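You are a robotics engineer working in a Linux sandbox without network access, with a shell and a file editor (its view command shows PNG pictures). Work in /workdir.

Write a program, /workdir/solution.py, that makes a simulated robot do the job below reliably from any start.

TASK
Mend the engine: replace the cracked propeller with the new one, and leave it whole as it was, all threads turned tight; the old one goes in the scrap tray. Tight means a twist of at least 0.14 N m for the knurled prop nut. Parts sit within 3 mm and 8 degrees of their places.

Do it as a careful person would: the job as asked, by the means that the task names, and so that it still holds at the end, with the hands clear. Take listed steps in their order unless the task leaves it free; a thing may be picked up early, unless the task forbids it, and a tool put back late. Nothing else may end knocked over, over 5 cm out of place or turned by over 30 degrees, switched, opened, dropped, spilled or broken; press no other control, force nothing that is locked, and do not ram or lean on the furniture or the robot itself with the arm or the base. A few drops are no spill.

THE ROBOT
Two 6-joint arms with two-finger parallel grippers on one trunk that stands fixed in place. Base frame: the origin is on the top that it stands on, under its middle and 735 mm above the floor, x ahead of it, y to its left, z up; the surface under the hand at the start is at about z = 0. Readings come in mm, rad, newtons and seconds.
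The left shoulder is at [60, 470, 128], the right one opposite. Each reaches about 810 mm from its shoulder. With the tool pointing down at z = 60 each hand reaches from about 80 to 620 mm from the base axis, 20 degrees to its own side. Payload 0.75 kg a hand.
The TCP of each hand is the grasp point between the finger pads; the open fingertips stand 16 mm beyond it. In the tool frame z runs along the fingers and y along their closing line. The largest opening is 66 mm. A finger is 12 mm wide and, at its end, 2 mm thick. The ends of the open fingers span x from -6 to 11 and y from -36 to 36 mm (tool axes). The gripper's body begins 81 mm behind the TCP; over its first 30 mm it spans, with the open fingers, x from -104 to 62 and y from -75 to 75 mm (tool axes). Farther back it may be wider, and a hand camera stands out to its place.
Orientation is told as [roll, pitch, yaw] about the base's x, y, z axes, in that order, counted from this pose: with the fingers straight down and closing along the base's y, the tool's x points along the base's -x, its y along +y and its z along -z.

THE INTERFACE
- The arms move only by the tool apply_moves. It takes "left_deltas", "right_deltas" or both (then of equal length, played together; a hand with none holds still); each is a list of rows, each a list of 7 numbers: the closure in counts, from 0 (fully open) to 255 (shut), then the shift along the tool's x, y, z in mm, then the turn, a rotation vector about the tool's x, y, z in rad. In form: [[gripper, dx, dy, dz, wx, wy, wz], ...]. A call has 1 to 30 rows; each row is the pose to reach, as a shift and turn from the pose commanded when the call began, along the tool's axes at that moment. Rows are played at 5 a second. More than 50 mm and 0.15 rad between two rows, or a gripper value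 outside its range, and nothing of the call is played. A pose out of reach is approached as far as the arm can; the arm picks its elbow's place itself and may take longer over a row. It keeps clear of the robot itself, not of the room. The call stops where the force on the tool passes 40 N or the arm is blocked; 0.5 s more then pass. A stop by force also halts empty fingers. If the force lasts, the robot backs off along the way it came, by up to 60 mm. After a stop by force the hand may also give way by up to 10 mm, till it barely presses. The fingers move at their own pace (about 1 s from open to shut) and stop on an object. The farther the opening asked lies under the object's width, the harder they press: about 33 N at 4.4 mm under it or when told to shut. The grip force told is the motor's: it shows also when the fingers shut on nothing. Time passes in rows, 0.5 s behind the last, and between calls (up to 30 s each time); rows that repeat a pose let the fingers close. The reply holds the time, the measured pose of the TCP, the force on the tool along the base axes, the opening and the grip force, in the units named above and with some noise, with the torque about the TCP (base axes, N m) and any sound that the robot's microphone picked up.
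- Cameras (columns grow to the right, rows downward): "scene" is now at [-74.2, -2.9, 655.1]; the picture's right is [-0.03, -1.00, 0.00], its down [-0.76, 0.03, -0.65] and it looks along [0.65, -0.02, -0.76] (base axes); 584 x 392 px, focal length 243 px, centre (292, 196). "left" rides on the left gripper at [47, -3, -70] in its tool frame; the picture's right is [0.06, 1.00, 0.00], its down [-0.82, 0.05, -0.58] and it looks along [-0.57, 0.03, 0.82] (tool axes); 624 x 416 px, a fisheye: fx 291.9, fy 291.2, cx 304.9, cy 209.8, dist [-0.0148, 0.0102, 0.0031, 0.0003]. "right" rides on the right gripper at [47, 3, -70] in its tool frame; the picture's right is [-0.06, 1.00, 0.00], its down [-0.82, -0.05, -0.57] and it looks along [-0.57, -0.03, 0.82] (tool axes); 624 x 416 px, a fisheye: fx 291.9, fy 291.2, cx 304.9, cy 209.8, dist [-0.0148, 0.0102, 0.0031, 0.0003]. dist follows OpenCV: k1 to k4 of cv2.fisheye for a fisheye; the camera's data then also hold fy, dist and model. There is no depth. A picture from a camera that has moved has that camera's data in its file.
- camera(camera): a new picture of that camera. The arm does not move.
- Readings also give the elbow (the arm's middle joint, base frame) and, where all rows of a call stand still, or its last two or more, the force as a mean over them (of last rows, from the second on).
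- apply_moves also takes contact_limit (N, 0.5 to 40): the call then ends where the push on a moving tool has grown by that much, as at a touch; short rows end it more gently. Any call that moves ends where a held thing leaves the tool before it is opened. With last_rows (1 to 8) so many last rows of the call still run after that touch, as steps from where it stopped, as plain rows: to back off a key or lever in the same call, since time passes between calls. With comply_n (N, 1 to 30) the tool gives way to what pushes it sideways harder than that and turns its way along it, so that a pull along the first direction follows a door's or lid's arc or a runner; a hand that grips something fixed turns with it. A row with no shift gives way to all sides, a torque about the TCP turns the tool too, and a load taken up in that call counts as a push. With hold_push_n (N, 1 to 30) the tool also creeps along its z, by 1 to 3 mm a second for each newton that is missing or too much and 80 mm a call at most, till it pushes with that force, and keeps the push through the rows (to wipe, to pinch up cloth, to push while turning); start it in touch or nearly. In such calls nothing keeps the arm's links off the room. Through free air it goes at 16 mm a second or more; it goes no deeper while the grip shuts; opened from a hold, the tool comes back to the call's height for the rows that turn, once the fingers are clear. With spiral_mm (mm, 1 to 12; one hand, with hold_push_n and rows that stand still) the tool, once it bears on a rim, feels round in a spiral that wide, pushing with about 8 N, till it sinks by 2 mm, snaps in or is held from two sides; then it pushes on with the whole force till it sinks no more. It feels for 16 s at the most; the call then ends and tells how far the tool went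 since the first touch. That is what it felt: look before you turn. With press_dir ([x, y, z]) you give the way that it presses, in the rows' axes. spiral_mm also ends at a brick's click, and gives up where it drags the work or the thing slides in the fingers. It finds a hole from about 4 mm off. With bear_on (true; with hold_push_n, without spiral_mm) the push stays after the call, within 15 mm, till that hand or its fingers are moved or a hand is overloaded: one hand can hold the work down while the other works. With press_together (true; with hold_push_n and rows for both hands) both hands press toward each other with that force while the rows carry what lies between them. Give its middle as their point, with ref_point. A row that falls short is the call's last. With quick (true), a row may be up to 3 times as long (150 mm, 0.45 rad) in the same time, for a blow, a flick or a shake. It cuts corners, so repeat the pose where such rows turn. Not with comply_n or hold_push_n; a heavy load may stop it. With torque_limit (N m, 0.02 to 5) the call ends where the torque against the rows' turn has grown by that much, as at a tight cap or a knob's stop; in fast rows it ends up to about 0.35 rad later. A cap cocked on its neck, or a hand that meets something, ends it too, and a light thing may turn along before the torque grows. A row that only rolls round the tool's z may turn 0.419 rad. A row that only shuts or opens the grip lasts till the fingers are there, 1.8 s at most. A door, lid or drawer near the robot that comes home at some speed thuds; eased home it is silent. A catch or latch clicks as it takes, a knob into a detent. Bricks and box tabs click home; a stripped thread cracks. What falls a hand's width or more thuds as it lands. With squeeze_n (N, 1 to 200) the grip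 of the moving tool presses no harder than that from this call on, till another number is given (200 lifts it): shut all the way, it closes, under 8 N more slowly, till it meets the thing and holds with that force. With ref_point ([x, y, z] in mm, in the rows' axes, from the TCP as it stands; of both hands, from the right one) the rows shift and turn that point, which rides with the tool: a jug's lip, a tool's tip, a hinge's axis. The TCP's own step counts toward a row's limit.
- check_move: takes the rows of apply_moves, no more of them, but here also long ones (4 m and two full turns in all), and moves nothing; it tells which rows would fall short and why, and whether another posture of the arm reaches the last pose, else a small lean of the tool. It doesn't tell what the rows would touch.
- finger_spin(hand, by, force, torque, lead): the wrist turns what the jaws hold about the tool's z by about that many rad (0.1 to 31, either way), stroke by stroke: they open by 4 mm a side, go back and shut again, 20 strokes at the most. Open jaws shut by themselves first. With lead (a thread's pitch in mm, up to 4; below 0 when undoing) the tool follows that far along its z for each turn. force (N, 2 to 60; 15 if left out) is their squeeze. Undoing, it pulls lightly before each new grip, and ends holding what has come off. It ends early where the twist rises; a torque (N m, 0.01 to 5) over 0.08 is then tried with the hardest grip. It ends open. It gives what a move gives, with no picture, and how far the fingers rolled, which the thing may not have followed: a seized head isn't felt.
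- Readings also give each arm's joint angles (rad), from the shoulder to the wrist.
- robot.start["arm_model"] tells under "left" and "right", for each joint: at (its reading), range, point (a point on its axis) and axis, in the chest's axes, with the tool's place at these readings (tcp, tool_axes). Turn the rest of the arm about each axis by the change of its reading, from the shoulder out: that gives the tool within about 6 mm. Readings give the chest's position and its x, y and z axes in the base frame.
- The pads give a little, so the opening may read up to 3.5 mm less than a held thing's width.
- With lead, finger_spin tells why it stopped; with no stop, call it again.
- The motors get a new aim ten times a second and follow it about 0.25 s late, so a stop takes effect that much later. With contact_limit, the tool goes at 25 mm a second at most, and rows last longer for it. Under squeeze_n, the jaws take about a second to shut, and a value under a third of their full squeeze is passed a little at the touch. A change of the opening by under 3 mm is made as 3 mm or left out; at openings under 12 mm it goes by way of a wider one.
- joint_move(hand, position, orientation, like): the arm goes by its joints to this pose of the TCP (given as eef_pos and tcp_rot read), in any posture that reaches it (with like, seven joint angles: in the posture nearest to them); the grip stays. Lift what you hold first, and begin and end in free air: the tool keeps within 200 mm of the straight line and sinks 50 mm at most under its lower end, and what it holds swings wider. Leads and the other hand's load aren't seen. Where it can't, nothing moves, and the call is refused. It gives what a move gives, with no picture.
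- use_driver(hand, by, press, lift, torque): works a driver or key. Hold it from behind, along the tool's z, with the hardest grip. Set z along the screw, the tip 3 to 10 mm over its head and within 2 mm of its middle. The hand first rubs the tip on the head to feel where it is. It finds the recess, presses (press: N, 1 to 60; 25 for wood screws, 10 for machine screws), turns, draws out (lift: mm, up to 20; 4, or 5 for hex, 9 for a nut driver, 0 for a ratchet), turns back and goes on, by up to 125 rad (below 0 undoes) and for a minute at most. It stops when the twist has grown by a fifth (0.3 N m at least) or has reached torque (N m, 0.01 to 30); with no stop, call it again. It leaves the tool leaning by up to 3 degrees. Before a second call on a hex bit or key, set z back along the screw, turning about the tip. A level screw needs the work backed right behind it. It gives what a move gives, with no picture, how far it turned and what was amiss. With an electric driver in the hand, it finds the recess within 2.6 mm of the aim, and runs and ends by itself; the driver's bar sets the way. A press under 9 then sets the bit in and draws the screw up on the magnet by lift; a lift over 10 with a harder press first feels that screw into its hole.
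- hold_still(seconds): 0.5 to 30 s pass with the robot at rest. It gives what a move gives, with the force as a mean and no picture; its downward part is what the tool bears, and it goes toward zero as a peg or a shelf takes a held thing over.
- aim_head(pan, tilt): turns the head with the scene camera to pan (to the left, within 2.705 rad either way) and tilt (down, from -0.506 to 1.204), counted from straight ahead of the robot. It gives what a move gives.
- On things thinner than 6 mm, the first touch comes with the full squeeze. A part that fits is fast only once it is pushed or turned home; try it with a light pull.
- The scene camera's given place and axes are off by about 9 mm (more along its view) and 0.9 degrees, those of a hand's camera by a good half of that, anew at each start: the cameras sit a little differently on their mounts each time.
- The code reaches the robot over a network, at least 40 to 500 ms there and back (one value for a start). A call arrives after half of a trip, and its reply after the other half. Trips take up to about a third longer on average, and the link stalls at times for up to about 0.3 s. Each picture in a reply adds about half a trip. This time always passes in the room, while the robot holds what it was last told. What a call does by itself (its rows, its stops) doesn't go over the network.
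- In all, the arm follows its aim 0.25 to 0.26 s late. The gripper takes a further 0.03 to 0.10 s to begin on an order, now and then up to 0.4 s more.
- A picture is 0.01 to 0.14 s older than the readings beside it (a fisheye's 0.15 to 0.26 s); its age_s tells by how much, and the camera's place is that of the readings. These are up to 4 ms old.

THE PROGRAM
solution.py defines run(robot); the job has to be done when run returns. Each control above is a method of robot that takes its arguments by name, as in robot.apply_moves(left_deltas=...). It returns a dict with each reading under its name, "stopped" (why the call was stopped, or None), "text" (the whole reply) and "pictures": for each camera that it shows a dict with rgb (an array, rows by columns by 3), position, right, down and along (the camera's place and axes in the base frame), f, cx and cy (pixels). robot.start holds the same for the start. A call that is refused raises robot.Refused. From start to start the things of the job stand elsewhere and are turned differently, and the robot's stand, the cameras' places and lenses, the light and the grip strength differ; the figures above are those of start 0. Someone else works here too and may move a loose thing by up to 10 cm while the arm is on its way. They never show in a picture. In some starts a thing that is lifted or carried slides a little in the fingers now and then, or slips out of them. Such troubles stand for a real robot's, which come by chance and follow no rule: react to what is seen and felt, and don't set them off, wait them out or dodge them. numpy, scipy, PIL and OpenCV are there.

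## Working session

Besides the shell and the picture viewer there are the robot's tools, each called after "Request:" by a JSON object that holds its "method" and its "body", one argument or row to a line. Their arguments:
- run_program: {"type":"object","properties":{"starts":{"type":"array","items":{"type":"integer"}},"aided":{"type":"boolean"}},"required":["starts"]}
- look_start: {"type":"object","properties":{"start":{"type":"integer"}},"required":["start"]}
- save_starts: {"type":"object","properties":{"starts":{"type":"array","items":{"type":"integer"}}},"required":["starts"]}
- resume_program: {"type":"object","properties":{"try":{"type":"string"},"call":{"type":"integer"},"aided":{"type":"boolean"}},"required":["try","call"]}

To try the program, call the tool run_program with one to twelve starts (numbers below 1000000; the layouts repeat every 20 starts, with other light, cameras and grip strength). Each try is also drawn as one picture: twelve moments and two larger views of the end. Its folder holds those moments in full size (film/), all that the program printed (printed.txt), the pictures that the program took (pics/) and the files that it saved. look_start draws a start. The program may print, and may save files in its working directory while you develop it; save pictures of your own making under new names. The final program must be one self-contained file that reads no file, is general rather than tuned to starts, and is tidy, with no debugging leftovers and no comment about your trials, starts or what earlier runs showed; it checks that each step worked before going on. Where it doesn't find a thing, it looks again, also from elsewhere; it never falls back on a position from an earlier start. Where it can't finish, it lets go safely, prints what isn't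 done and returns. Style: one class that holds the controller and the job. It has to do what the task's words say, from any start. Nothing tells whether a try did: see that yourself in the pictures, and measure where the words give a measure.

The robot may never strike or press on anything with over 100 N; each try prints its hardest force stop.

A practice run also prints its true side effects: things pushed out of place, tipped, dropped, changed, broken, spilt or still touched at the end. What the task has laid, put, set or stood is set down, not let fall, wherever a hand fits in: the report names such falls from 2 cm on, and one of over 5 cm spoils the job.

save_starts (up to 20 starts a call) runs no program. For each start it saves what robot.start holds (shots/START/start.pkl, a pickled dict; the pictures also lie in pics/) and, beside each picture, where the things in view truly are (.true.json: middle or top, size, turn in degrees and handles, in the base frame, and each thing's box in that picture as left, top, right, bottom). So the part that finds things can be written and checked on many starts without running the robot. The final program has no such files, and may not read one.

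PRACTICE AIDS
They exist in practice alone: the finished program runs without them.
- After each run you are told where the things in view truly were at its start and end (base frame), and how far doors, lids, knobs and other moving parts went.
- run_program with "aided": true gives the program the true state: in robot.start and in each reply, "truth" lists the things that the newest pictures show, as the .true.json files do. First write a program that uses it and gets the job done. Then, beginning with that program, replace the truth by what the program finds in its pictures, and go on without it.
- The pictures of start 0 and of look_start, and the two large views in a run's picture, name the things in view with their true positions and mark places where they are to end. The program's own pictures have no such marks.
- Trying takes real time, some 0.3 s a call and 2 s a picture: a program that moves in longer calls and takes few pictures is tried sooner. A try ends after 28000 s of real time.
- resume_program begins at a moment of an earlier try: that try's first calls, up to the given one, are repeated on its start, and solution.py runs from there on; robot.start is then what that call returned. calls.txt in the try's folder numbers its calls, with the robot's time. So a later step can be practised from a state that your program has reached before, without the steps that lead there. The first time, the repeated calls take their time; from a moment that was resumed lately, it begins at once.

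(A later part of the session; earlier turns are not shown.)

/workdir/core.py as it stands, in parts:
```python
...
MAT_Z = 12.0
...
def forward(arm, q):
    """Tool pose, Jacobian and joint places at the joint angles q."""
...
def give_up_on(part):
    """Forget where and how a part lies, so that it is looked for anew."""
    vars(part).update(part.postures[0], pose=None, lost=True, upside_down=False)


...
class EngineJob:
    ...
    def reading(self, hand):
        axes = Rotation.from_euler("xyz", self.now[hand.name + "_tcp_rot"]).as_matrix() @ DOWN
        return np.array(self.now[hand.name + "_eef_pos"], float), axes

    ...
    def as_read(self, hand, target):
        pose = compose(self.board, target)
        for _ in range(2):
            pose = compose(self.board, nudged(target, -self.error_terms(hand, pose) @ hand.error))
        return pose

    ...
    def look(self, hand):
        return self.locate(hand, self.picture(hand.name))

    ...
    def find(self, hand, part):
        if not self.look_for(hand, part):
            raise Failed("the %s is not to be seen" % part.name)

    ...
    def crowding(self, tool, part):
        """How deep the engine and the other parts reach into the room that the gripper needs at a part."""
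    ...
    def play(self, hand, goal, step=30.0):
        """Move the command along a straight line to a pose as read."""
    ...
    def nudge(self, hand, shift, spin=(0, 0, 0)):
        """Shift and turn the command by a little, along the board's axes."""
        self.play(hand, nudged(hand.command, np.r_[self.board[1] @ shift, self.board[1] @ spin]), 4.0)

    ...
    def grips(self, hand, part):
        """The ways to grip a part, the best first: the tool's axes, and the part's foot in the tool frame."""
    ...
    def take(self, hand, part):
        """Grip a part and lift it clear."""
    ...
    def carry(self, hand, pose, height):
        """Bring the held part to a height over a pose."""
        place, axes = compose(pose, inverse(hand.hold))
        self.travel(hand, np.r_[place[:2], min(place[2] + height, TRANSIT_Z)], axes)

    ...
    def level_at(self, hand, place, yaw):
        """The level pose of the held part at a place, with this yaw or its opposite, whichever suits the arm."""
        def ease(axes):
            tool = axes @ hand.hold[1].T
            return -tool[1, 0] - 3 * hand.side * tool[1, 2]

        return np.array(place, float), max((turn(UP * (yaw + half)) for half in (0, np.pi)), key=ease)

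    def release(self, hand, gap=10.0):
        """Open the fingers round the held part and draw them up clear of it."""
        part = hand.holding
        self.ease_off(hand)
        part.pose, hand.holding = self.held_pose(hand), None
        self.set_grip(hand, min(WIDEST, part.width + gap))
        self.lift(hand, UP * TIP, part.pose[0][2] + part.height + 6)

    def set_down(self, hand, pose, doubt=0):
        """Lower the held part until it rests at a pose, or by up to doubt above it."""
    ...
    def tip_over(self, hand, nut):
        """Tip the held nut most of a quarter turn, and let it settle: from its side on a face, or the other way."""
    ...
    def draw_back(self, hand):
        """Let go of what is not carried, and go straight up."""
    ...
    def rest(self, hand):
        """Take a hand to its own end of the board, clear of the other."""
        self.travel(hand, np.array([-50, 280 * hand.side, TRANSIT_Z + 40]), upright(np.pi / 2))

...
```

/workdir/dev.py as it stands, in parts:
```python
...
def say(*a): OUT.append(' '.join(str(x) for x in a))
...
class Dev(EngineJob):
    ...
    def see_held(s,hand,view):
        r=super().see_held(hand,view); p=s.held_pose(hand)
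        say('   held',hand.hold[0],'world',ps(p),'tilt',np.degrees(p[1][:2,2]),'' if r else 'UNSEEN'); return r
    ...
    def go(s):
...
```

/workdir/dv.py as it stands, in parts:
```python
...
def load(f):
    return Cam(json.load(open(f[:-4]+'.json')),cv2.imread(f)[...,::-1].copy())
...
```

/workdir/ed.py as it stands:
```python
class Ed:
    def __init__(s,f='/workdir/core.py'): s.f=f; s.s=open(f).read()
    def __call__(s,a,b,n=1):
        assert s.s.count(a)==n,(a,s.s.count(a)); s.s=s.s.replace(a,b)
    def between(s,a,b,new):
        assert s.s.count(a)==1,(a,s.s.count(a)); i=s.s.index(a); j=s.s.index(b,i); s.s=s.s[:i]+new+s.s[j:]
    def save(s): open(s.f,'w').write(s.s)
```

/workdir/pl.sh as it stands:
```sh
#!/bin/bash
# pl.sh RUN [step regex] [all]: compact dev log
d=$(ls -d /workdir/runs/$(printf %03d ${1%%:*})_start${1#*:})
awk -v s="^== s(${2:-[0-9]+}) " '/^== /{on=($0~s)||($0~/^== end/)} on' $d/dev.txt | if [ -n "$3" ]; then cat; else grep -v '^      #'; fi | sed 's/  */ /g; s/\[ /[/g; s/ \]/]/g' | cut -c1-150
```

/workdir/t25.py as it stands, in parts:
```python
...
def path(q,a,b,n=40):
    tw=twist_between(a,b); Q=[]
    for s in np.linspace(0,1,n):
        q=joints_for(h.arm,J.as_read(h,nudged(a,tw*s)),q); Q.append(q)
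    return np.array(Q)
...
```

```bash
cd /workdir && cat > cl.sh <<'X'
#!/bin/bash
# cl.sh RUN:START step : compact log w/o views, only last TRUE of a run of them
./pl.sh $1 "$2" | grep -v '^ view' | awk '/TRUE/{l=$0;next}{if(l)print l;l="";print}'
X
chmod +x cl.sh; grep 'TRUE.*nut' runs/056_start236/dev.txt | head -3;  ./cl.sh 56:236 7 | head -30; grep 'TRUE.*nut' runs/051_start236/dev.txt | tail -4
```

```text
  TRUE #568 knurled prop nut [  -1. -239.   12.  -22.    0.]
  TRUE #594 knurled prop nut [  -5. -242.   13.  -22.    1.]
  TRUE #595 knurled prop nut [  -2. -240.   18.  -22.    1.]
== s7 #568 t759 put the nut on
 see prop nut True [-0.7 -239.7 12.] y0.0 
 see prop nut True [-0.7 -239.4 12.] y-0.0 
 lower True [0.1 -239.2 11.] goal [-0.7 -239.4 12.] drag 3.3
 see prop nut True [-0.7 -239.6 12.] y-0.0 
 TRUE #597 knurled prop nut [-1. -239. 26. -22. 0.]
 held [0.1 0. 17.] world [-0.6 -239.2 25.9] y-0.0 tilt [0. -0.7] 
 TRUE #600 knurled prop nut [-40. -5. 194. -22. 1.]
 see engine True [-41.3 -3. 12.] y0.2 
 held [0.4 -0. 16.5] world [-40.4 -6. 194.8] y0.0 tilt [-0.8 -1.6] 
 TRUE #608 knurled prop nut [-41. -1. 149. -22. 3.]
 lower True [-41. -2.3 150.1] goal [-41.3 -3. 151.] drag 2.8
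 held [0.6 0. 16.4] world [-41. -2.1 150.2] y0.3 tilt [0.5 1.9] 
 see engine True [-41.4 -2.9 12.] y0.5 
 TRUE #620 knurled prop nut [-41. -2. 134. -21. 0.]
 lower False [-41.3 -3.2 134.2] goal [-41.4 -2.9 131.] drag 2.8
 held [0.7 0.1 16.5] world [-41.4 -3.3 134.3] y0.8 tilt [0.2 0.6] 
 see engine True [-41.2 -2.8 12.] y0.5 
 see prop nut True [-41.6 -2.9 133.7] y0.4 | stand [-41.3 -2.7 12.] y0.4
== end #832 t1130 real 578
  TRUE #563 knurled prop nut [  -1. -240.   21.  -22.    1.]
  TRUE #564 knurled prop nut [   0. -241.   26.  -22.    0.]
  TRUE #565 knurled prop nut [   0. -240.   32.  -22.    0.]
  TRUE #567 knurled prop nut [  30. -255.    7.   99.   90.]
```

```bash
cd /workdir && grep -n 'TRUE.*nut\|SETBACK\|^== s[78]' runs/051_start233/dev.txt | awk -F: '/== s7/{on=1} on' | head -24 | cut -c1-110; cat > solution.py <<'X'
import sys; sys.path.insert(0,'/workdir')
from dev import *
def run(robot):
    d=Dev(robot,'051_start233/s7'); d.robot.n=575; d.now=robot.start
    h=d.right; h.command=d.reading(h); h.grip=255; give_up_on(d.nut); d.draw_back(h)
    d.go()
X
```

```text
800:== s7 #546 t669 put the nut on
824:  TRUE #567 knurled prop nut [  -2. -242.   12.  -25.    1.]
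826:  TRUE #568 knurled prop nut [  -4. -244.   12.  -25.    2.]
828:  TRUE #569 knurled prop nut [  -3. -243.   16.  -25.    1.]
830:  TRUE #570 knurled prop nut [  -2. -242.   19.  -25.    1.]
832:  TRUE #571 knurled prop nut [   0. -241.   24.  -25.    1.]
834:  TRUE #572 knurled prop nut [   0. -240.   30.  -25.    0.]
838:  TRUE #574 knurled prop nut [  -1. -240.  172.  -25.    1.]
840:  TRUE #575 knurled prop nut [ -34. -314.    7.   -4.   90.]
843:  SETBACK the prop nut slipped out of the fingers
904:  TRUE #622 knurled prop nut [ -39. -317.    9.   -6.   91.]
906:  TRUE #623 knurled prop nut [ -36. -316.   13.   -6.   91.]
908:  TRUE #624 knurled prop nut [ -35. -315.   18.   -5.   90.]
910:  TRUE #625 knurled prop nut [ -36. -315.   23.   -5.   91.]
914:  TRUE #627 knurled prop nut [ -39. -316.  170.   -6.   91.]
916:  TRUE #628 knurled prop nut [ -44. -314.  170.  238.   90.]
918:  TRUE #629 knurled prop nut [-45.  -6. 176. 158.  75.]
923:  TRUE #631 knurled prop nut [-42.  -4. 176. 157.  77.]
925:  TRUE #632 knurled prop nut [-42.  -2. 176. 157.  77.]
927:  TRUE #633 knurled prop nut [-42.   0. 176. 156.  78.]
929:  TRUE #634 knurled prop nut [-42.   0. 174. 156.  78.]
932:  TRUE #636 knurled prop nut [-42.   2. 172. 156.  78.]
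935:  TRUE #638 knurled prop nut [-41.   2. 170. 156.  78.]
937:  TRUE #639 knurled prop nut [-42.   2. 167. 156.  78.]
```

Request:
{"method": "resume_program", "body": {
  "try": "051_start233",
  "call": 575,
  "aided": true
}}

```text
start 233: the program ran to its end; ended at 1143 s after 329 calls; force stops 0; side effects: none; picture: runs/057_start233/film.png
truly, at the start (base frame, mm): engine stand middle [328.0, -20.0, 77.0], turned -90.0 degrees; new propeller middle [440.0, -240.0, 26.0], turned -90.0 degrees; spinner cone middle [330.0, -20.0, 140.0], turned -90.0 degrees; cracked propeller middle [330.0, -20.0, 115.0], turned -90.0 degrees; scrap tray top [460.0, 185.0, 16.0], turned -90.0 degrees; teal project board middle [370.0, -20.0, 14.0], turned -90.0 degrees; scrap tray middle [460.0, 185.0, 23.0], turned -90.0 degrees; engine leaflet middle [641.0, -10.0, 133.0], turned -89.0 degrees
truly, at the end (base frame, mm): engine stand middle [324.0, -27.0, 77.0], turned -91.0 degrees; new propeller middle [326.0, -28.0, 115.0], turned -91.0 degrees; spinner cone middle [326.0, -28.0, 140.0], turned -91.0 degrees; cracked propeller middle [459.0, 185.0, 22.0], turned -90.0 degrees; scrap tray top [458.0, 186.0, 16.0], turned -90.0 degrees; scrap tray middle [458.0, 186.0, 23.0], turned -90.0 degrees; teal project board middle [370.0, -20.0, 14.0], turned -90.0 degrees; engine leaflet middle [641.0, -10.0, 133.0], turned -89.0 degrees
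Trying again: the prop nut had to be stood up
The engine is mended.
```

```bash
cd /workdir && grep 'TRUE.*nut' runs/051_start233/dev.txt | tail -3; sed -i 's/n=575/n=647/' solution.py
```

```text
  TRUE #645 knurled prop nut [-45.   1. 157. 184.  86.]
  TRUE #646 knurled prop nut [-42.  -4. 161. 152.  88.]
  TRUE #647 knurled prop nut [-249. -149.   -5.  135.   90.]
```

Request:
{"method": "resume_program", "body": {
  "try": "051_start233",
  "call": 647,
  "aided": true
}}

```text
start 233: the program ran to its end; ended at 853 s after 28 calls; force stops 0; side effects: none; picture: runs/058_start233/film.png
truly, at the start (base frame, mm): engine stand middle [328.0, -20.0, 77.0], turned -90.0 degrees; new propeller middle [440.0, -240.0, 26.0], turned -90.0 degrees; spinner cone middle [330.0, -20.0, 140.0], turned -90.0 degrees; cracked propeller middle [330.0, -20.0, 115.0], turned -90.0 degrees; scrap tray top [460.0, 185.0, 16.0], turned -90.0 degrees; teal project board middle [370.0, -20.0, 14.0], turned -90.0 degrees; scrap tray middle [460.0, 185.0, 23.0], turned -90.0 degrees; engine leaflet middle [641.0, -10.0, 133.0], turned -89.0 degrees
truly, at the end (base frame, mm): engine stand middle [326.0, -22.0, 77.0], turned -89.0 degrees; new propeller middle [328.0, -22.0, 115.0], turned -93.0 degrees; prop washer middle [328.0, -22.0, 124.0], turned -70.0 degrees; knurled prop nut middle [-33.0, 162.0, 11.0], turned -52.0 degrees; spinner cone middle [291.0, -300.0, 46.0], turned -91.0 degrees; cracked propeller middle [459.0, 185.0, 22.0], turned -90.0 degrees; scrap tray top [458.0, 186.0, 16.0], turned -90.0 degrees; scrap tray middle [458.0, 186.0, 23.0], turned -90.0 degrees; teal project board middle [370.0, -20.0, 14.0], turned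 -90.0 degrees; engine leaflet middle [641.0, -10.0, 133.0], turned -89.0 degrees
Stopped: the prop nut is not to be seen. Not done: put the nut on; tighten the nut; put the spinner cone on; take the hands away.
```

```bash
cd /workdir && cat > exp20.py <<'X'
import sys; sys.path.insert(0,'/workdir')
from dev import *
class Exp(Dev):
    def put_at(s,h,p,spot):
        spot=np.array(spot,float)
        s.carry(h,s.level_at(h,spot,0),40); s.see_held(h,s.look(h)); s.set_down(h,s.level_at(h,spot,0)); s.release(h)
        p.pose=np.r_[p.pose[0][:2],MAT_Z],np.eye(3); s.find(h,p); s.rest(h)
    def stage(s):
        R,L,nut=s.right,s.left,s.nut
        s.take(R,nut); s.put_at(R,nut,(85,0,MAT_Z))
        nut.upside_down=True
        s.take(L,nut); s.tip_over(L,nut); s.find(L,nut); s.rest(L)
        give_up_on(nut); say('STAGED')
    def run(s):
        s.stage(); super().run()
X
cat > solution.py <<'X'
import sys; sys.path.insert(0,'/workdir')
from exp20 import *
def run(robot):
    Exp(robot,'051_start233/s7').go()
X
```

```text
(no output)
```

Request:
{"method": "resume_program", "body": {
  "try": "051_start233",
  "call": 546,
  "aided": true
}}

```text
start 233: the program ran to its end; ended at 706 s after 30 calls; force stops 0; side effects: none; picture: runs/059_start233/film.png
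truly, at the start (base frame, mm): engine stand middle [328.0, -20.0, 77.0], turned -90.0 degrees; new propeller middle [440.0, -240.0, 26.0], turned -90.0 degrees; spinner cone middle [330.0, -20.0, 140.0], turned -90.0 degrees; cracked propeller middle [330.0, -20.0, 115.0], turned -90.0 degrees; scrap tray top [460.0, 185.0, 16.0], turned -90.0 degrees; teal project board middle [370.0, -20.0, 14.0], turned -90.0 degrees; scrap tray middle [460.0, 185.0, 23.0], turned -90.0 degrees; engine leaflet middle [641.0, -10.0, 133.0], turned -89.0 degrees
truly, at the end (base frame, mm): engine stand middle [326.0, -22.0, 77.0], turned -89.0 degrees; new propeller middle [328.0, -22.0, 115.0], turned -89.0 degrees; prop washer middle [328.0, -22.0, 124.0], turned -67.0 degrees; knurled prop nut middle [254.0, -263.0, 23.0], turned -18.0 degrees; spinner cone middle [291.0, -300.0, 46.0], turned -91.0 degrees; cracked propeller middle [459.0, 185.0, 22.0], turned -90.0 degrees; scrap tray top [458.0, 186.0, 16.0], turned -90.0 degrees; teal project board middle [370.0, -20.0, 14.0], turned -90.0 degrees; engine leaflet middle [641.0, -10.0, 133.0], turned -89.0 degrees; scrap tray middle [458.0, 186.0, 23.0], turned -90.0 degrees
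, (np.array(place, float), axes)), 20.0 if hand.holding else 30.0)
    ~~~~~~~~~^^^^^^^^^^^^^^^^^^^^^^^^^^^^^^^^^^^^^^^^^^^^^^^^^^^^^^^^^^^^^^^^^^^^^^^^^^^^^^^^^^^^^^^^^^
  File "/workdir/core.py", line 977, in play
    stopped = self.send(hand, np.r_[shares, shares[-1]][:, None] * np.r_[shift, spin])
  File "/workdir/dev.py", line 68, in send
    try: return super().send(hand,rows,**o)
                ~~~~~~~~~~~~^^^^^^^^^^^^^^^
  File "/workdir/core.py", line 967, in send
    raise Setback("the %s slipped out of the fingers" % part.name)
core.Setback: the prop nut slipped out of the fingers
```

```bash
cd /workdir && for s in 228 229 230 231; do grep '^== s7' runs/051_start$s/dev.txt; done; sed -i 's/051_start233/051_start230/' solution.py
```

```text
== s7 #551 t768 put the nut on
== s7 #503 t669 put the nut on
== s7 #521 t688 put the nut on
== s7 #560 t704 put the nut on
```

Request:
{"method": "resume_program", "body": {
  "try": "051_start230",
  "call": 521,
  "aided": true
}}

```text
start 230: the program ran to its end; ended at 729 s after 31 calls; force stops 0; side effects: en nut is still touched; picture: runs/060_start230/film.png
truly, at the start (base frame, mm): engine stand middle [328.0, -20.0, 77.0], turned -90.0 degrees; new propeller middle [440.0, -240.0, 26.0], turned -90.0 degrees; spinner cone middle [330.0, -20.0, 140.0], turned -90.0 degrees; cracked propeller middle [330.0, -20.0, 115.0], turned -90.0 degrees; scrap tray top [460.0, 185.0, 16.0], turned -90.0 degrees; teal project board middle [370.0, -20.0, 14.0], turned -90.0 degrees; scrap tray middle [460.0, 185.0, 23.0], turned -90.0 degrees; engine leaflet middle [638.0, -37.0, 133.0], turned -91.0 degrees
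truly, at the end (base frame, mm): engine stand middle [325.0, -23.0, 77.0], turned -89.0 degrees; new propeller middle [327.0, -22.0, 115.0], turned -89.0 degrees; prop washer middle [327.0, -23.0, 124.0], turned -88.0 degrees; knurled prop nut middle [443.0, -53.0, 121.0], turned -113.0 degrees; spinner cone middle [290.0, -300.0, 46.0], turned -90.0 degrees; cracked propeller middle [461.0, 185.0, 22.0], turned -91.0 degrees; scrap tray top [461.0, 185.0, 16.0], turned -90.0 degrees; teal project board middle [370.0, -20.0, 14.0], turned -90.0 degrees; engine leaflet middle [638.0, -37.0, 133.0], turned -91.0 degrees; scrap tray middle [461.0, 185.0, 23.0], turned -90.0 degrees
d.hold[0], pose[0], pose[1] @ hand.hold[1].T, **options)
           ~~~~~~~~~~^^^^^^^^^^^^^^^^^^^^^^^^^^^^^^^^^^^^^^^^^^^^^^^^^^^^^^^^^^^^^^^^^^
  File "/workdir/dev.py", line 79, in lower
    r=super().lower(*a,**k); say('   lower',r,s.point_of(a[0],a[1]),'goal',a[2],'drag %.1f'%a[0].drag); return r
  File "/workdir/core.py", line 1057, in lower
    self.steer(hand, point, goal, axes, -stride)
    ~~~~~~~~~~^^^^^^^^^^^^^^^^^^^^^^^^^^^^^^^^^^
  File "/workdir/core.py", line 1031, in steer
    raise Setback("the %s hand is off its mark" % hand.name)
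core.Setback: the right hand is off its mark
```

```bash
cd /workdir && cat > /tmp/reach.py <<'X'
import sys; sys.path.insert(0,'/workdir')
from dev import *
class R: start=None; Refused=Exception
d=Dev(R,'051_start230/s7')
for p in (d.cone,): p.pose=None
print('      '+' '.join('%4d'%y for y in range(320,-321,-40)))
for x in range(130,-131,-40):
    row=[]
    for y in range(320,-321,-40):
        d.nut.pose=(np.array([x,y,12.]),np.eye(3)); s=''
        for h in (d.left,d.right):
            g=d.grips(h,d.nut)
            if not g: s+='. '; continue
            a,f=g[0]; c=d.crowding((d.nut.pose[0]-a@f,a),d.nut)
            s+=(h.name[0].upper() if c<3 else h.name[0])+('|' if a[2,2]<-.99 else '/')
        row.append(s)
    print('%5d '%x+' '.join(row))
X
time python3 /tmp/reach.py
```

```text
       320  280  240  200  160  120   80   40    0  -40  -80 -120 -160 -200 -240 -280 -320
  130 L/.  L/.  L/.  l/.  L/.  L/.  L/r/ L/R/ L/R/ l/R/ . R| . R| . R| . R| . R| . R| . R|
   90 l/.  l/.  l/.  l/.  l/.  l/r/ l|r/ L/r/ l/r/ l/R/ l/R| . R| . R| . R| . R| . R| . R|
   50 L/.  L/.  L/.  L/.  L/.  L/r/ L/r/ L/r/ l/r| l/R/ l/R/ . R/ . R| . R| . R| . R| . R|
   10 L/.  L/.  L/.  L/.  L/r/ L/r/ l/r/ l/r| l/r/ l/r/ l/r/ l/R/ . R/ . R| . R| . R| . R|
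  -30 L/.  L/.  L/.  L/.  L/r/ L/r/ l/r/ l/r| l/r/ l/r/ l/r/ l/r/ . R/ . R| . R| . R| . R|
  -70 L/.  L/.  L/.  L/.  L/r/ L/r/ l/r/ l/r/ l/r/ l/r/ l/r/ l/R/ . R/ . R| . R| . R| . R|
 -110 L/.  L/.  L/.  L/R/ L/r/ L/R/ L/r/ l/r/ l/r/ l/r/ l/R/ l/R/ l/R| . R| . R| . R| . R|
real	1m14.636s
user	1m14.135s
sys	0m0.086s
```

```bash
cd /workdir && sed -i 's/s.take(R,nut); s.put_at(R,nut,(85,0,MAT_Z))/R.lean=LEAN; s.take(R,nut); R.lean=0.0; s.put_at(R,nut,(125,0,MAT_Z))/' exp20.py && grep -n 'R.lean' exp20.py
```

```text
10:        R.lean=LEAN; s.take(R,nut); R.lean=0.0; s.put_at(R,nut,(125,0,MAT_Z))
```

Request:
{"method": "resume_program", "body": {
  "try": "051_start230",
  "call": 521,
  "aided": true
}}

```text
start 230: the program ran to its end; ended at 1361 s after 480 calls; force stops 0; side effects: none; picture: runs/061_start230/film.png
truly, at the start (base frame, mm): engine stand middle [328.0, -20.0, 77.0], turned -90.0 degrees; new propeller middle [440.0, -240.0, 26.0], turned -90.0 degrees; spinner cone middle [330.0, -20.0, 140.0], turned -90.0 degrees; cracked propeller middle [330.0, -20.0, 115.0], turned -90.0 degrees; scrap tray top [460.0, 185.0, 16.0], turned -90.0 degrees; teal project board middle [370.0, -20.0, 14.0], turned -90.0 degrees; scrap tray middle [460.0, 185.0, 23.0], turned -90.0 degrees; engine leaflet middle [638.0, -37.0, 133.0], turned -91.0 degrees
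truly, at the end (base frame, mm): engine stand middle [322.0, -28.0, 77.0], turned -90.0 degrees; new propeller middle [324.0, -28.0, 115.0], turned -90.0 degrees; prop washer middle [324.0, -29.0, 124.0], turned -90.0 degrees; knurled prop nut middle [324.0, -28.0, 133.0], turned -115.0 degrees; spinner cone middle [324.0, -28.0, 140.0], turned -90.0 degrees; cracked propeller middle [461.0, 185.0, 22.0], turned -91.0 degrees; scrap tray top [461.0, 185.0, 16.0], turned -90.0 degrees; scrap tray middle [461.0, 185.0, 23.0], turned -90.0 degrees; teal project board middle [370.0, -20.0, 14.0], turned -90.0 degrees; engine leaflet middle [638.0, -37.0, 133.0], turned -91.0 degrees; drone prop middle [296.0, 709.0, 219.0], turned -7.0 degrees
Trying again: the prop nut had to be stood up
The engine is mended.
```

```bash
cd /workdir && sed 's/  */ /g; s/\[ /[/g; s/ \]/]/g' runs/061_start230/dev.txt | awk '/== s8/{exit}1' | grep -v '^ #\|^ view' | awk '/TRUE/{l=$0;next}{if(l)print l;l="";print}' | cut -c1-130 | tail -52
```

```text
 TRUE #553 knurled prop nut [122. -7. 45. -23. 3.]
 held [4.1 -0. 18.9] world [122.3 -7.6 45.5] y-0.2 tilt [0.3 0.1] 
 TRUE #568 knurled prop nut [125. 1. 12. -23. 2.]
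 lower False [125.6 0.8 12.3] goal [125. 0. 9.] drag 2.5
 TRUE #574 knurled prop nut [125. 1. 12. -22. 0.]
 see prop nut True [125.2 0.9 12.] y0.0 
 RESYNC? right 19.0
 RESYNC? left 45.0
 see prop nut True [125.1 0.9 12.] y0.0 
 lower True [125.5 2.1 10.1] goal [125.1 0.9 12.] drag 3.2
 see prop nut True [124.9 0.6 12.] y0.0 
 TRUE #610 knurled prop nut [125. 0. 29. -23. 0.]
 held [-3.3 0.5 19.2] world [124.7 -1. 26.6] y-0.3 tilt [0.3 1.9] 
 TRUE #613 knurled prop nut [123. 2. 17. 239. 49.]
 RESYNC? left 83.9
 TRUE #630 knurled prop nut [0. 233. 8. 112. 80.]
 lower False [1.2 223. 21.5] goal [0. 223.6 18.6] drag 3.1
 TRUE #635 knurled prop nut [1. 234. 7. 90. 90.]
 see prop nut True [0.4 234.3 12.] y-2.0 FALLEN 
STAGED
== s7 #645 t857 put the nut on
 see prop nut False None 
 TRUE #650 drone prop [-74. 729. 215. 83. 0.]
 see prop nut True [1.4 239.4 12.] y-0.0 
 see prop nut True [0.5 233.8 12.] y0.2 FALLEN 
 see prop nut True [0.6 233.8 12.] y-0.2 FALLEN 
 lower True [-0.2 233.9 10.6] goal [0.6 233.8 12.] drag 3.2
 see prop nut True [1.3 233.6 12.] y0.1 FALLEN 
 TRUE #680 knurled prop nut [0. 235. 26. 90. 90.]
 held [-2.2 -0.1 17.6] world [0. 234.9 32.3] y-0.6 tilt [-0.2 -1.9] 
 TRUE #701 knurled prop nut [0. 229. 12. -23. 10.]
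 lower False [0.6 218.2 20.2] goal [-0. 219.1 18.4] drag 2.9
 TRUE #706 knurled prop nut [0. 229. 12. -21. 0.]
 SETBACK the prop nut had to be stood up
 see prop nut True [-0.1 228.7 12.] y0.0 
 lower True [-0.2 228.8 11.4] goal [-0.1 228.7 12.] drag 3.3
 see prop nut True [0. 228.3 12.] y0.0 
 TRUE #752 knurled prop nut [-1. 229. 29. -22. 0.]
 held [-4.2 0.4 19.8] world [-1.9 228.9 26.6] y-0.0 tilt [0.3 0.9] 
 TRUE #755 knurled prop nut [-47. 1. 189. -21. 1.]
 see engine True [-43.4 -2.4 12.] y1.2 
 held [-3.4 0.3 18.9] world [-47.4 0.5 187.9] y1.1 tilt [-0.9 1.3] 
 TRUE #769 knurled prop nut [-42. -2. 152. -21. 2.]
 lower True [-42.7 -2.1 151.] goal [-43.4 -2.4 151.] drag 3.0
 held [-1.4 0.4 19.9] world [-42.6 -4.2 150.8] y1.6 tilt [-0.7 17.] 
 see engine True [-43.3 -2.3 12.] y0.8 
 TRUE #778 knurled prop nut [-43. -4. 132. -23. 18.]
 lower False [-44. -4.2 134.9] goal [-43.3 -2.3 131.] drag 3.0
 held [-3.4 0.7 21.1] world [-44.2 -2.9 133.4] y0.7 tilt [0.9 -9.1] 
 see engine True [-43. -2.5 12.] y0.8 
 TRUE #783 knurled prop nut [-43. -3. 134. -22. 0.]
 see prop nut True [-43.3 -2.7 134.] y0.8 | stand [-43. -2.5 12.] y0.8
```

```bash
cd /workdir && sed 's/  */ /g; s/\[ /[/g; s/ \]/]/g' runs/061_start230/dev.txt | awk '/#574 r/{on=1} /#617 /{exit} on' | grep -v '#59[0-9]\|#60[0-6]' | cut -c1-150; python3 - <<'X'
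import pickle,numpy as np
L=pickle.load(open('/workdir/runs/061_start230/log.pkl','rb'))
for n,k,a,o in L:
    if n in(611,612,613,614): print(n,k,o.get('left_eef_pos'),o.get('left_tcp_rot'),o.get('left_joint angles'),[len(v) for v in a.values()],np.round(list(a.values())[0][-1],2) if k!='camera' else '')
X
```

```text
 #574 r [124. -4.6 30.6] cz-6 Fz 5.7 Tz -0.07 op 32.9 
 #575 r [123.8 -4.6 30.5] cz-1 Fz 1.5 Tz -0.07 op 33.4 
 #576 r [122.4 -6. 30.7] cz4 Fz 0.1 Tz -0.04 op 33.2 
 #577 r [122.2 -6.4 32.3] cz8 Fz 0.0 Tz 0.06 op 33.2 
 #578 r [122.5 -6.1 33.9] cz11 Fz -2.2 Tz 0.0 op 33.2 
 #579 r [123.3 -4.2 36.8] cz13 Fz -2.4 Tz -0.01 op 33.2 
 #580 r [122.7 -4.2 39.4] cz16 Fz -3.2 Tz -0.06 op 33.2 
 #581 r [123.7 -4.2 45.1] cz15 Fz -4.1 Tz -0.04 op 33.2 
 #582 r [125.1 -4.5 48.] cz17 Fz -2.5 Tz 0.08 op 33.2 
 view4 #583 r sure True sur [-0.1 0.1 0.] tool [125. -4.4 48.]
 see prop nut True [125.2 0.9 12.] y0.0 
 RESYNC? right 19.0
 #584 r [120.7 -8.7 191.7] cz9 Fz -1.1 Tz -0.03 op 33.2 
 #585 r [-51.2 -285.4 227.7] cz12 Fz 1.1 Tz 0.02 op 33.2 
 #586 l [-50.7 281.1 240.4] cz-0 Fz 0.9 Tz -0.03 op 34.8 
 #587 l [102.1 44.4 206.] cz-6 Fz -2.1 Tz 0.06 op 34.8 
 RESYNC? left 45.0
 #588 l [126.2 5.8 83.5] cz-6 Fz 2.0 Tz -0.1 op 34.8 
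 view5 #589 l sure True sur [-0.2 -0.5 -0.1] tool [126. 5.3 83.3]
 see prop nut True [125.1 0.9 12.] y0.0 
 lower True [125.5 2.1 10.1] goal [125.1 0.9 12.] drag 3.2
 see prop nut True [124.9 0.6 12.] y0.0 
 #607 l [123.6 2. 12.] cz6 Fz -1.6 Tz 0.08 op 21.3 
 TRUE #608 knurled prop nut [124. 3. 15. -22. 1.]
 #608 l [122.9 3. 14.5] cz9 Fz -1.7 Tz 0.08 op 21.3 
 TRUE #609 knurled prop nut [125. 1. 24. -22. 0.]
 #609 l [124. 0.8 23.7] cz5 Fz 0.2 Tz -0.11 op 21.3 
 TRUE #610 knurled prop nut [125. 0. 29. -23. 0.]
 #610 l [124.4 -0.4 28.9] cz5 Fz -1.5 Tz 0.05 op 21.3 
 view7 #611 l sure True sur [0.1 0.2 0.] tool [125.1 5.6 44.8]
 held [-3.3 0.5 19.2] world [124.7 -1. 26.6] y-0.3 tilt [0.3 1.9] 
 TRUE #612 knurled prop nut [125. -1. 110. -23. 0.]
 #612 l [124. -0.7 107.] cz75 Fz -1.4 Tz 0.04 op 21.3 
 TRUE #613 knurled prop nut [123. 2. 17. 239. 49.]
 #613 l [127.5 -3.1 25.6] cz84 Fz -0.4 Tz -0.06 op 21.3 
 RESYNC? left 83.9
 TRUE #614 knurled prop nut [0. 235. 177. 111. 81.]
 #614 l [-0.1 225.4 191.3] cz-1 Fz 0.3 Tz 0.16 op 21.3 
 TRUE #615 knurled prop nut [0. 231. 57. 108. 82.]
 #615 l [0.5 222.1 71.7] cz-10 Fz 3.2 Tz -0.2 op 21.3 
 TRUE #616 knurled prop nut [0. 232. 49. 111. 81.]
 #616 l [0.5 223. 63.1] cz-8 Fz 2.3 Tz -0.13 op 21.3 
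611 camera None None None [4] 
612 apply_moves [494.5, -13.4, 123.0] [0.007, 0.518, 1.578] [0.724, 1.028, 0.0, 0.325, 0.387, 1.44, 2.316] [9] [ 255.     76.08    1.64 -129.97   -0.     -0.     -0.  ]
613 apply_moves [493.9, -12.3, 39.7] [-0.478, -0.181, -0.352] [0.724, 0.984, 0.0, 0.686, 0.417, 1.157, 0.216] [17] [ 2.550e+02 -3.669e+01  6.400e-01  6.466e+01  1.000e-02  0.000e+00
  1.980e+00]
614 apply_moves [369.1, 221.8, 200.5] [-0.016, -0.878, -1.567] [0.295, -0.052, 0.0, 1.972, 0.951, 1.14, -1.667] [17] [ 2.5500e+02  1.6502e+02  6.6690e+01 -2.5160e+02  2.2000e-01 -3.1000e-01
  1.1600e+00]
```

```bash
cd /workdir && grep -h 'RESYNC' runs/05[1-7]_*/dev.txt | sort | uniq -c | sort -k4 -n | tail -20; cat vw.py | head -30
```

```text
      1   RESYNC? right 79.1
import sys
from dev import *
from mont import mont
def views(run):
    import glob
    r,_,st=str(run).partition(':')
    return pickle.load(open(glob.glob(f'/workdir/runs/{int(r):03d}_start{st or "*"}/views.pkl')[0],'rb'))
def img(v,g=0.8,label=None):
    im=np.ascontiguousarray(np.uint8(255*(v.rgb[::-1,::-1,::-1]/255.)**g))
    return im
def rect(v,c,z,half=40,res=5,g=0.7):
    a=np.arange(-half*res,half*res+1)/res
    X,Yy=np.meshgrid(a,-a)
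    P=np.stack([c[0]+X,c[1]+Yy,np.full_like(X,z)],-1)
    im=sample(v.rgb,project(v,P))
    return np.ascontiguousarray(np.uint8(255*(im[...,::-1]/255.)**g))
def ring(im,r,half=40,res=5,col=(0,255,0),c=(0,0)):
    for t in np.arange(0,6.28,0.2): cv2.circle(im,(int(round((half+c[0]+r*np.cos(t))*res)),int(round((half-c[1]-r*np.sin(t))*res))),1,col,-1)
    return im
if __name__=='__main__':
    V=views(sys.argv[1]); ids=eval(sys.argv[2]); sc=float(sys.argv[3]) if len(sys.argv)>3 else 1
    crop=eval(sys.argv[4]) if len(sys.argv)>4 else (0,0,624,416)
    ims=[]
    for i in ids:
        im=np.ascontiguousarray(img(V[i])[crop[1]:crop[3],crop[0]:crop[2]]); im=cv2.resize(im,None,fx=sc,fy=sc,interpolation=cv2.INTER_CUBIC if sc>1 else cv2.INTER_AREA); cv2.putText(im,str(i),(3,16),0,0.6,(0,255,255),2); ims.append(im)
    mont(ims,max(1,min(len(ims),1400//ims[0].shape[1])))
```

```bash
cd /workdir && cat > /tmp/e.py <<'X'
import sys; sys.path.insert(0,'/workdir')
from ed import Ed
rep=Ed()
rep.between('''    def move(self, hand, place, axes):''','''    def nudge(''','''    def glide(self, hand, goal):
        """Go through free air to a pose as read. A command far from the hand is one that the robot gave up."""
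        if np.linalg.norm(hand.command[0] - self.reading(hand)[0]) > 18:
            hand.command = self.reading(hand)
        self.play(hand, goal, 20.0 if hand.holding else 30.0)

    def move(self, hand, place, axes):
        self.glide(hand, self.as_read(hand, (np.array(place, float), axes)))

''')
rep("self.play(hand, forward(hand.arm, q + np.eye(6)[5] * roll / 2)[0])","self.glide(hand, forward(hand.arm, q + np.eye(6)[5] * roll / 2)[0])")
rep('''    def play(self, hand, goal, step=30.0):''','''    def play(self, hand, goal, step):''')
rep.save()
X
python3 /tmp/e.py && grep -n 'self.play(' core.py; cp core.py core_v13.py; cp core.py solution.py; python3 -c "import solution"
```

```text
987:        self.play(hand, goal, 20.0 if hand.holding else 30.0)
994:        self.play(hand, nudged(hand.command, np.r_[self.board[1] @ shift, self.board[1] @ spin]), 4.0)
```

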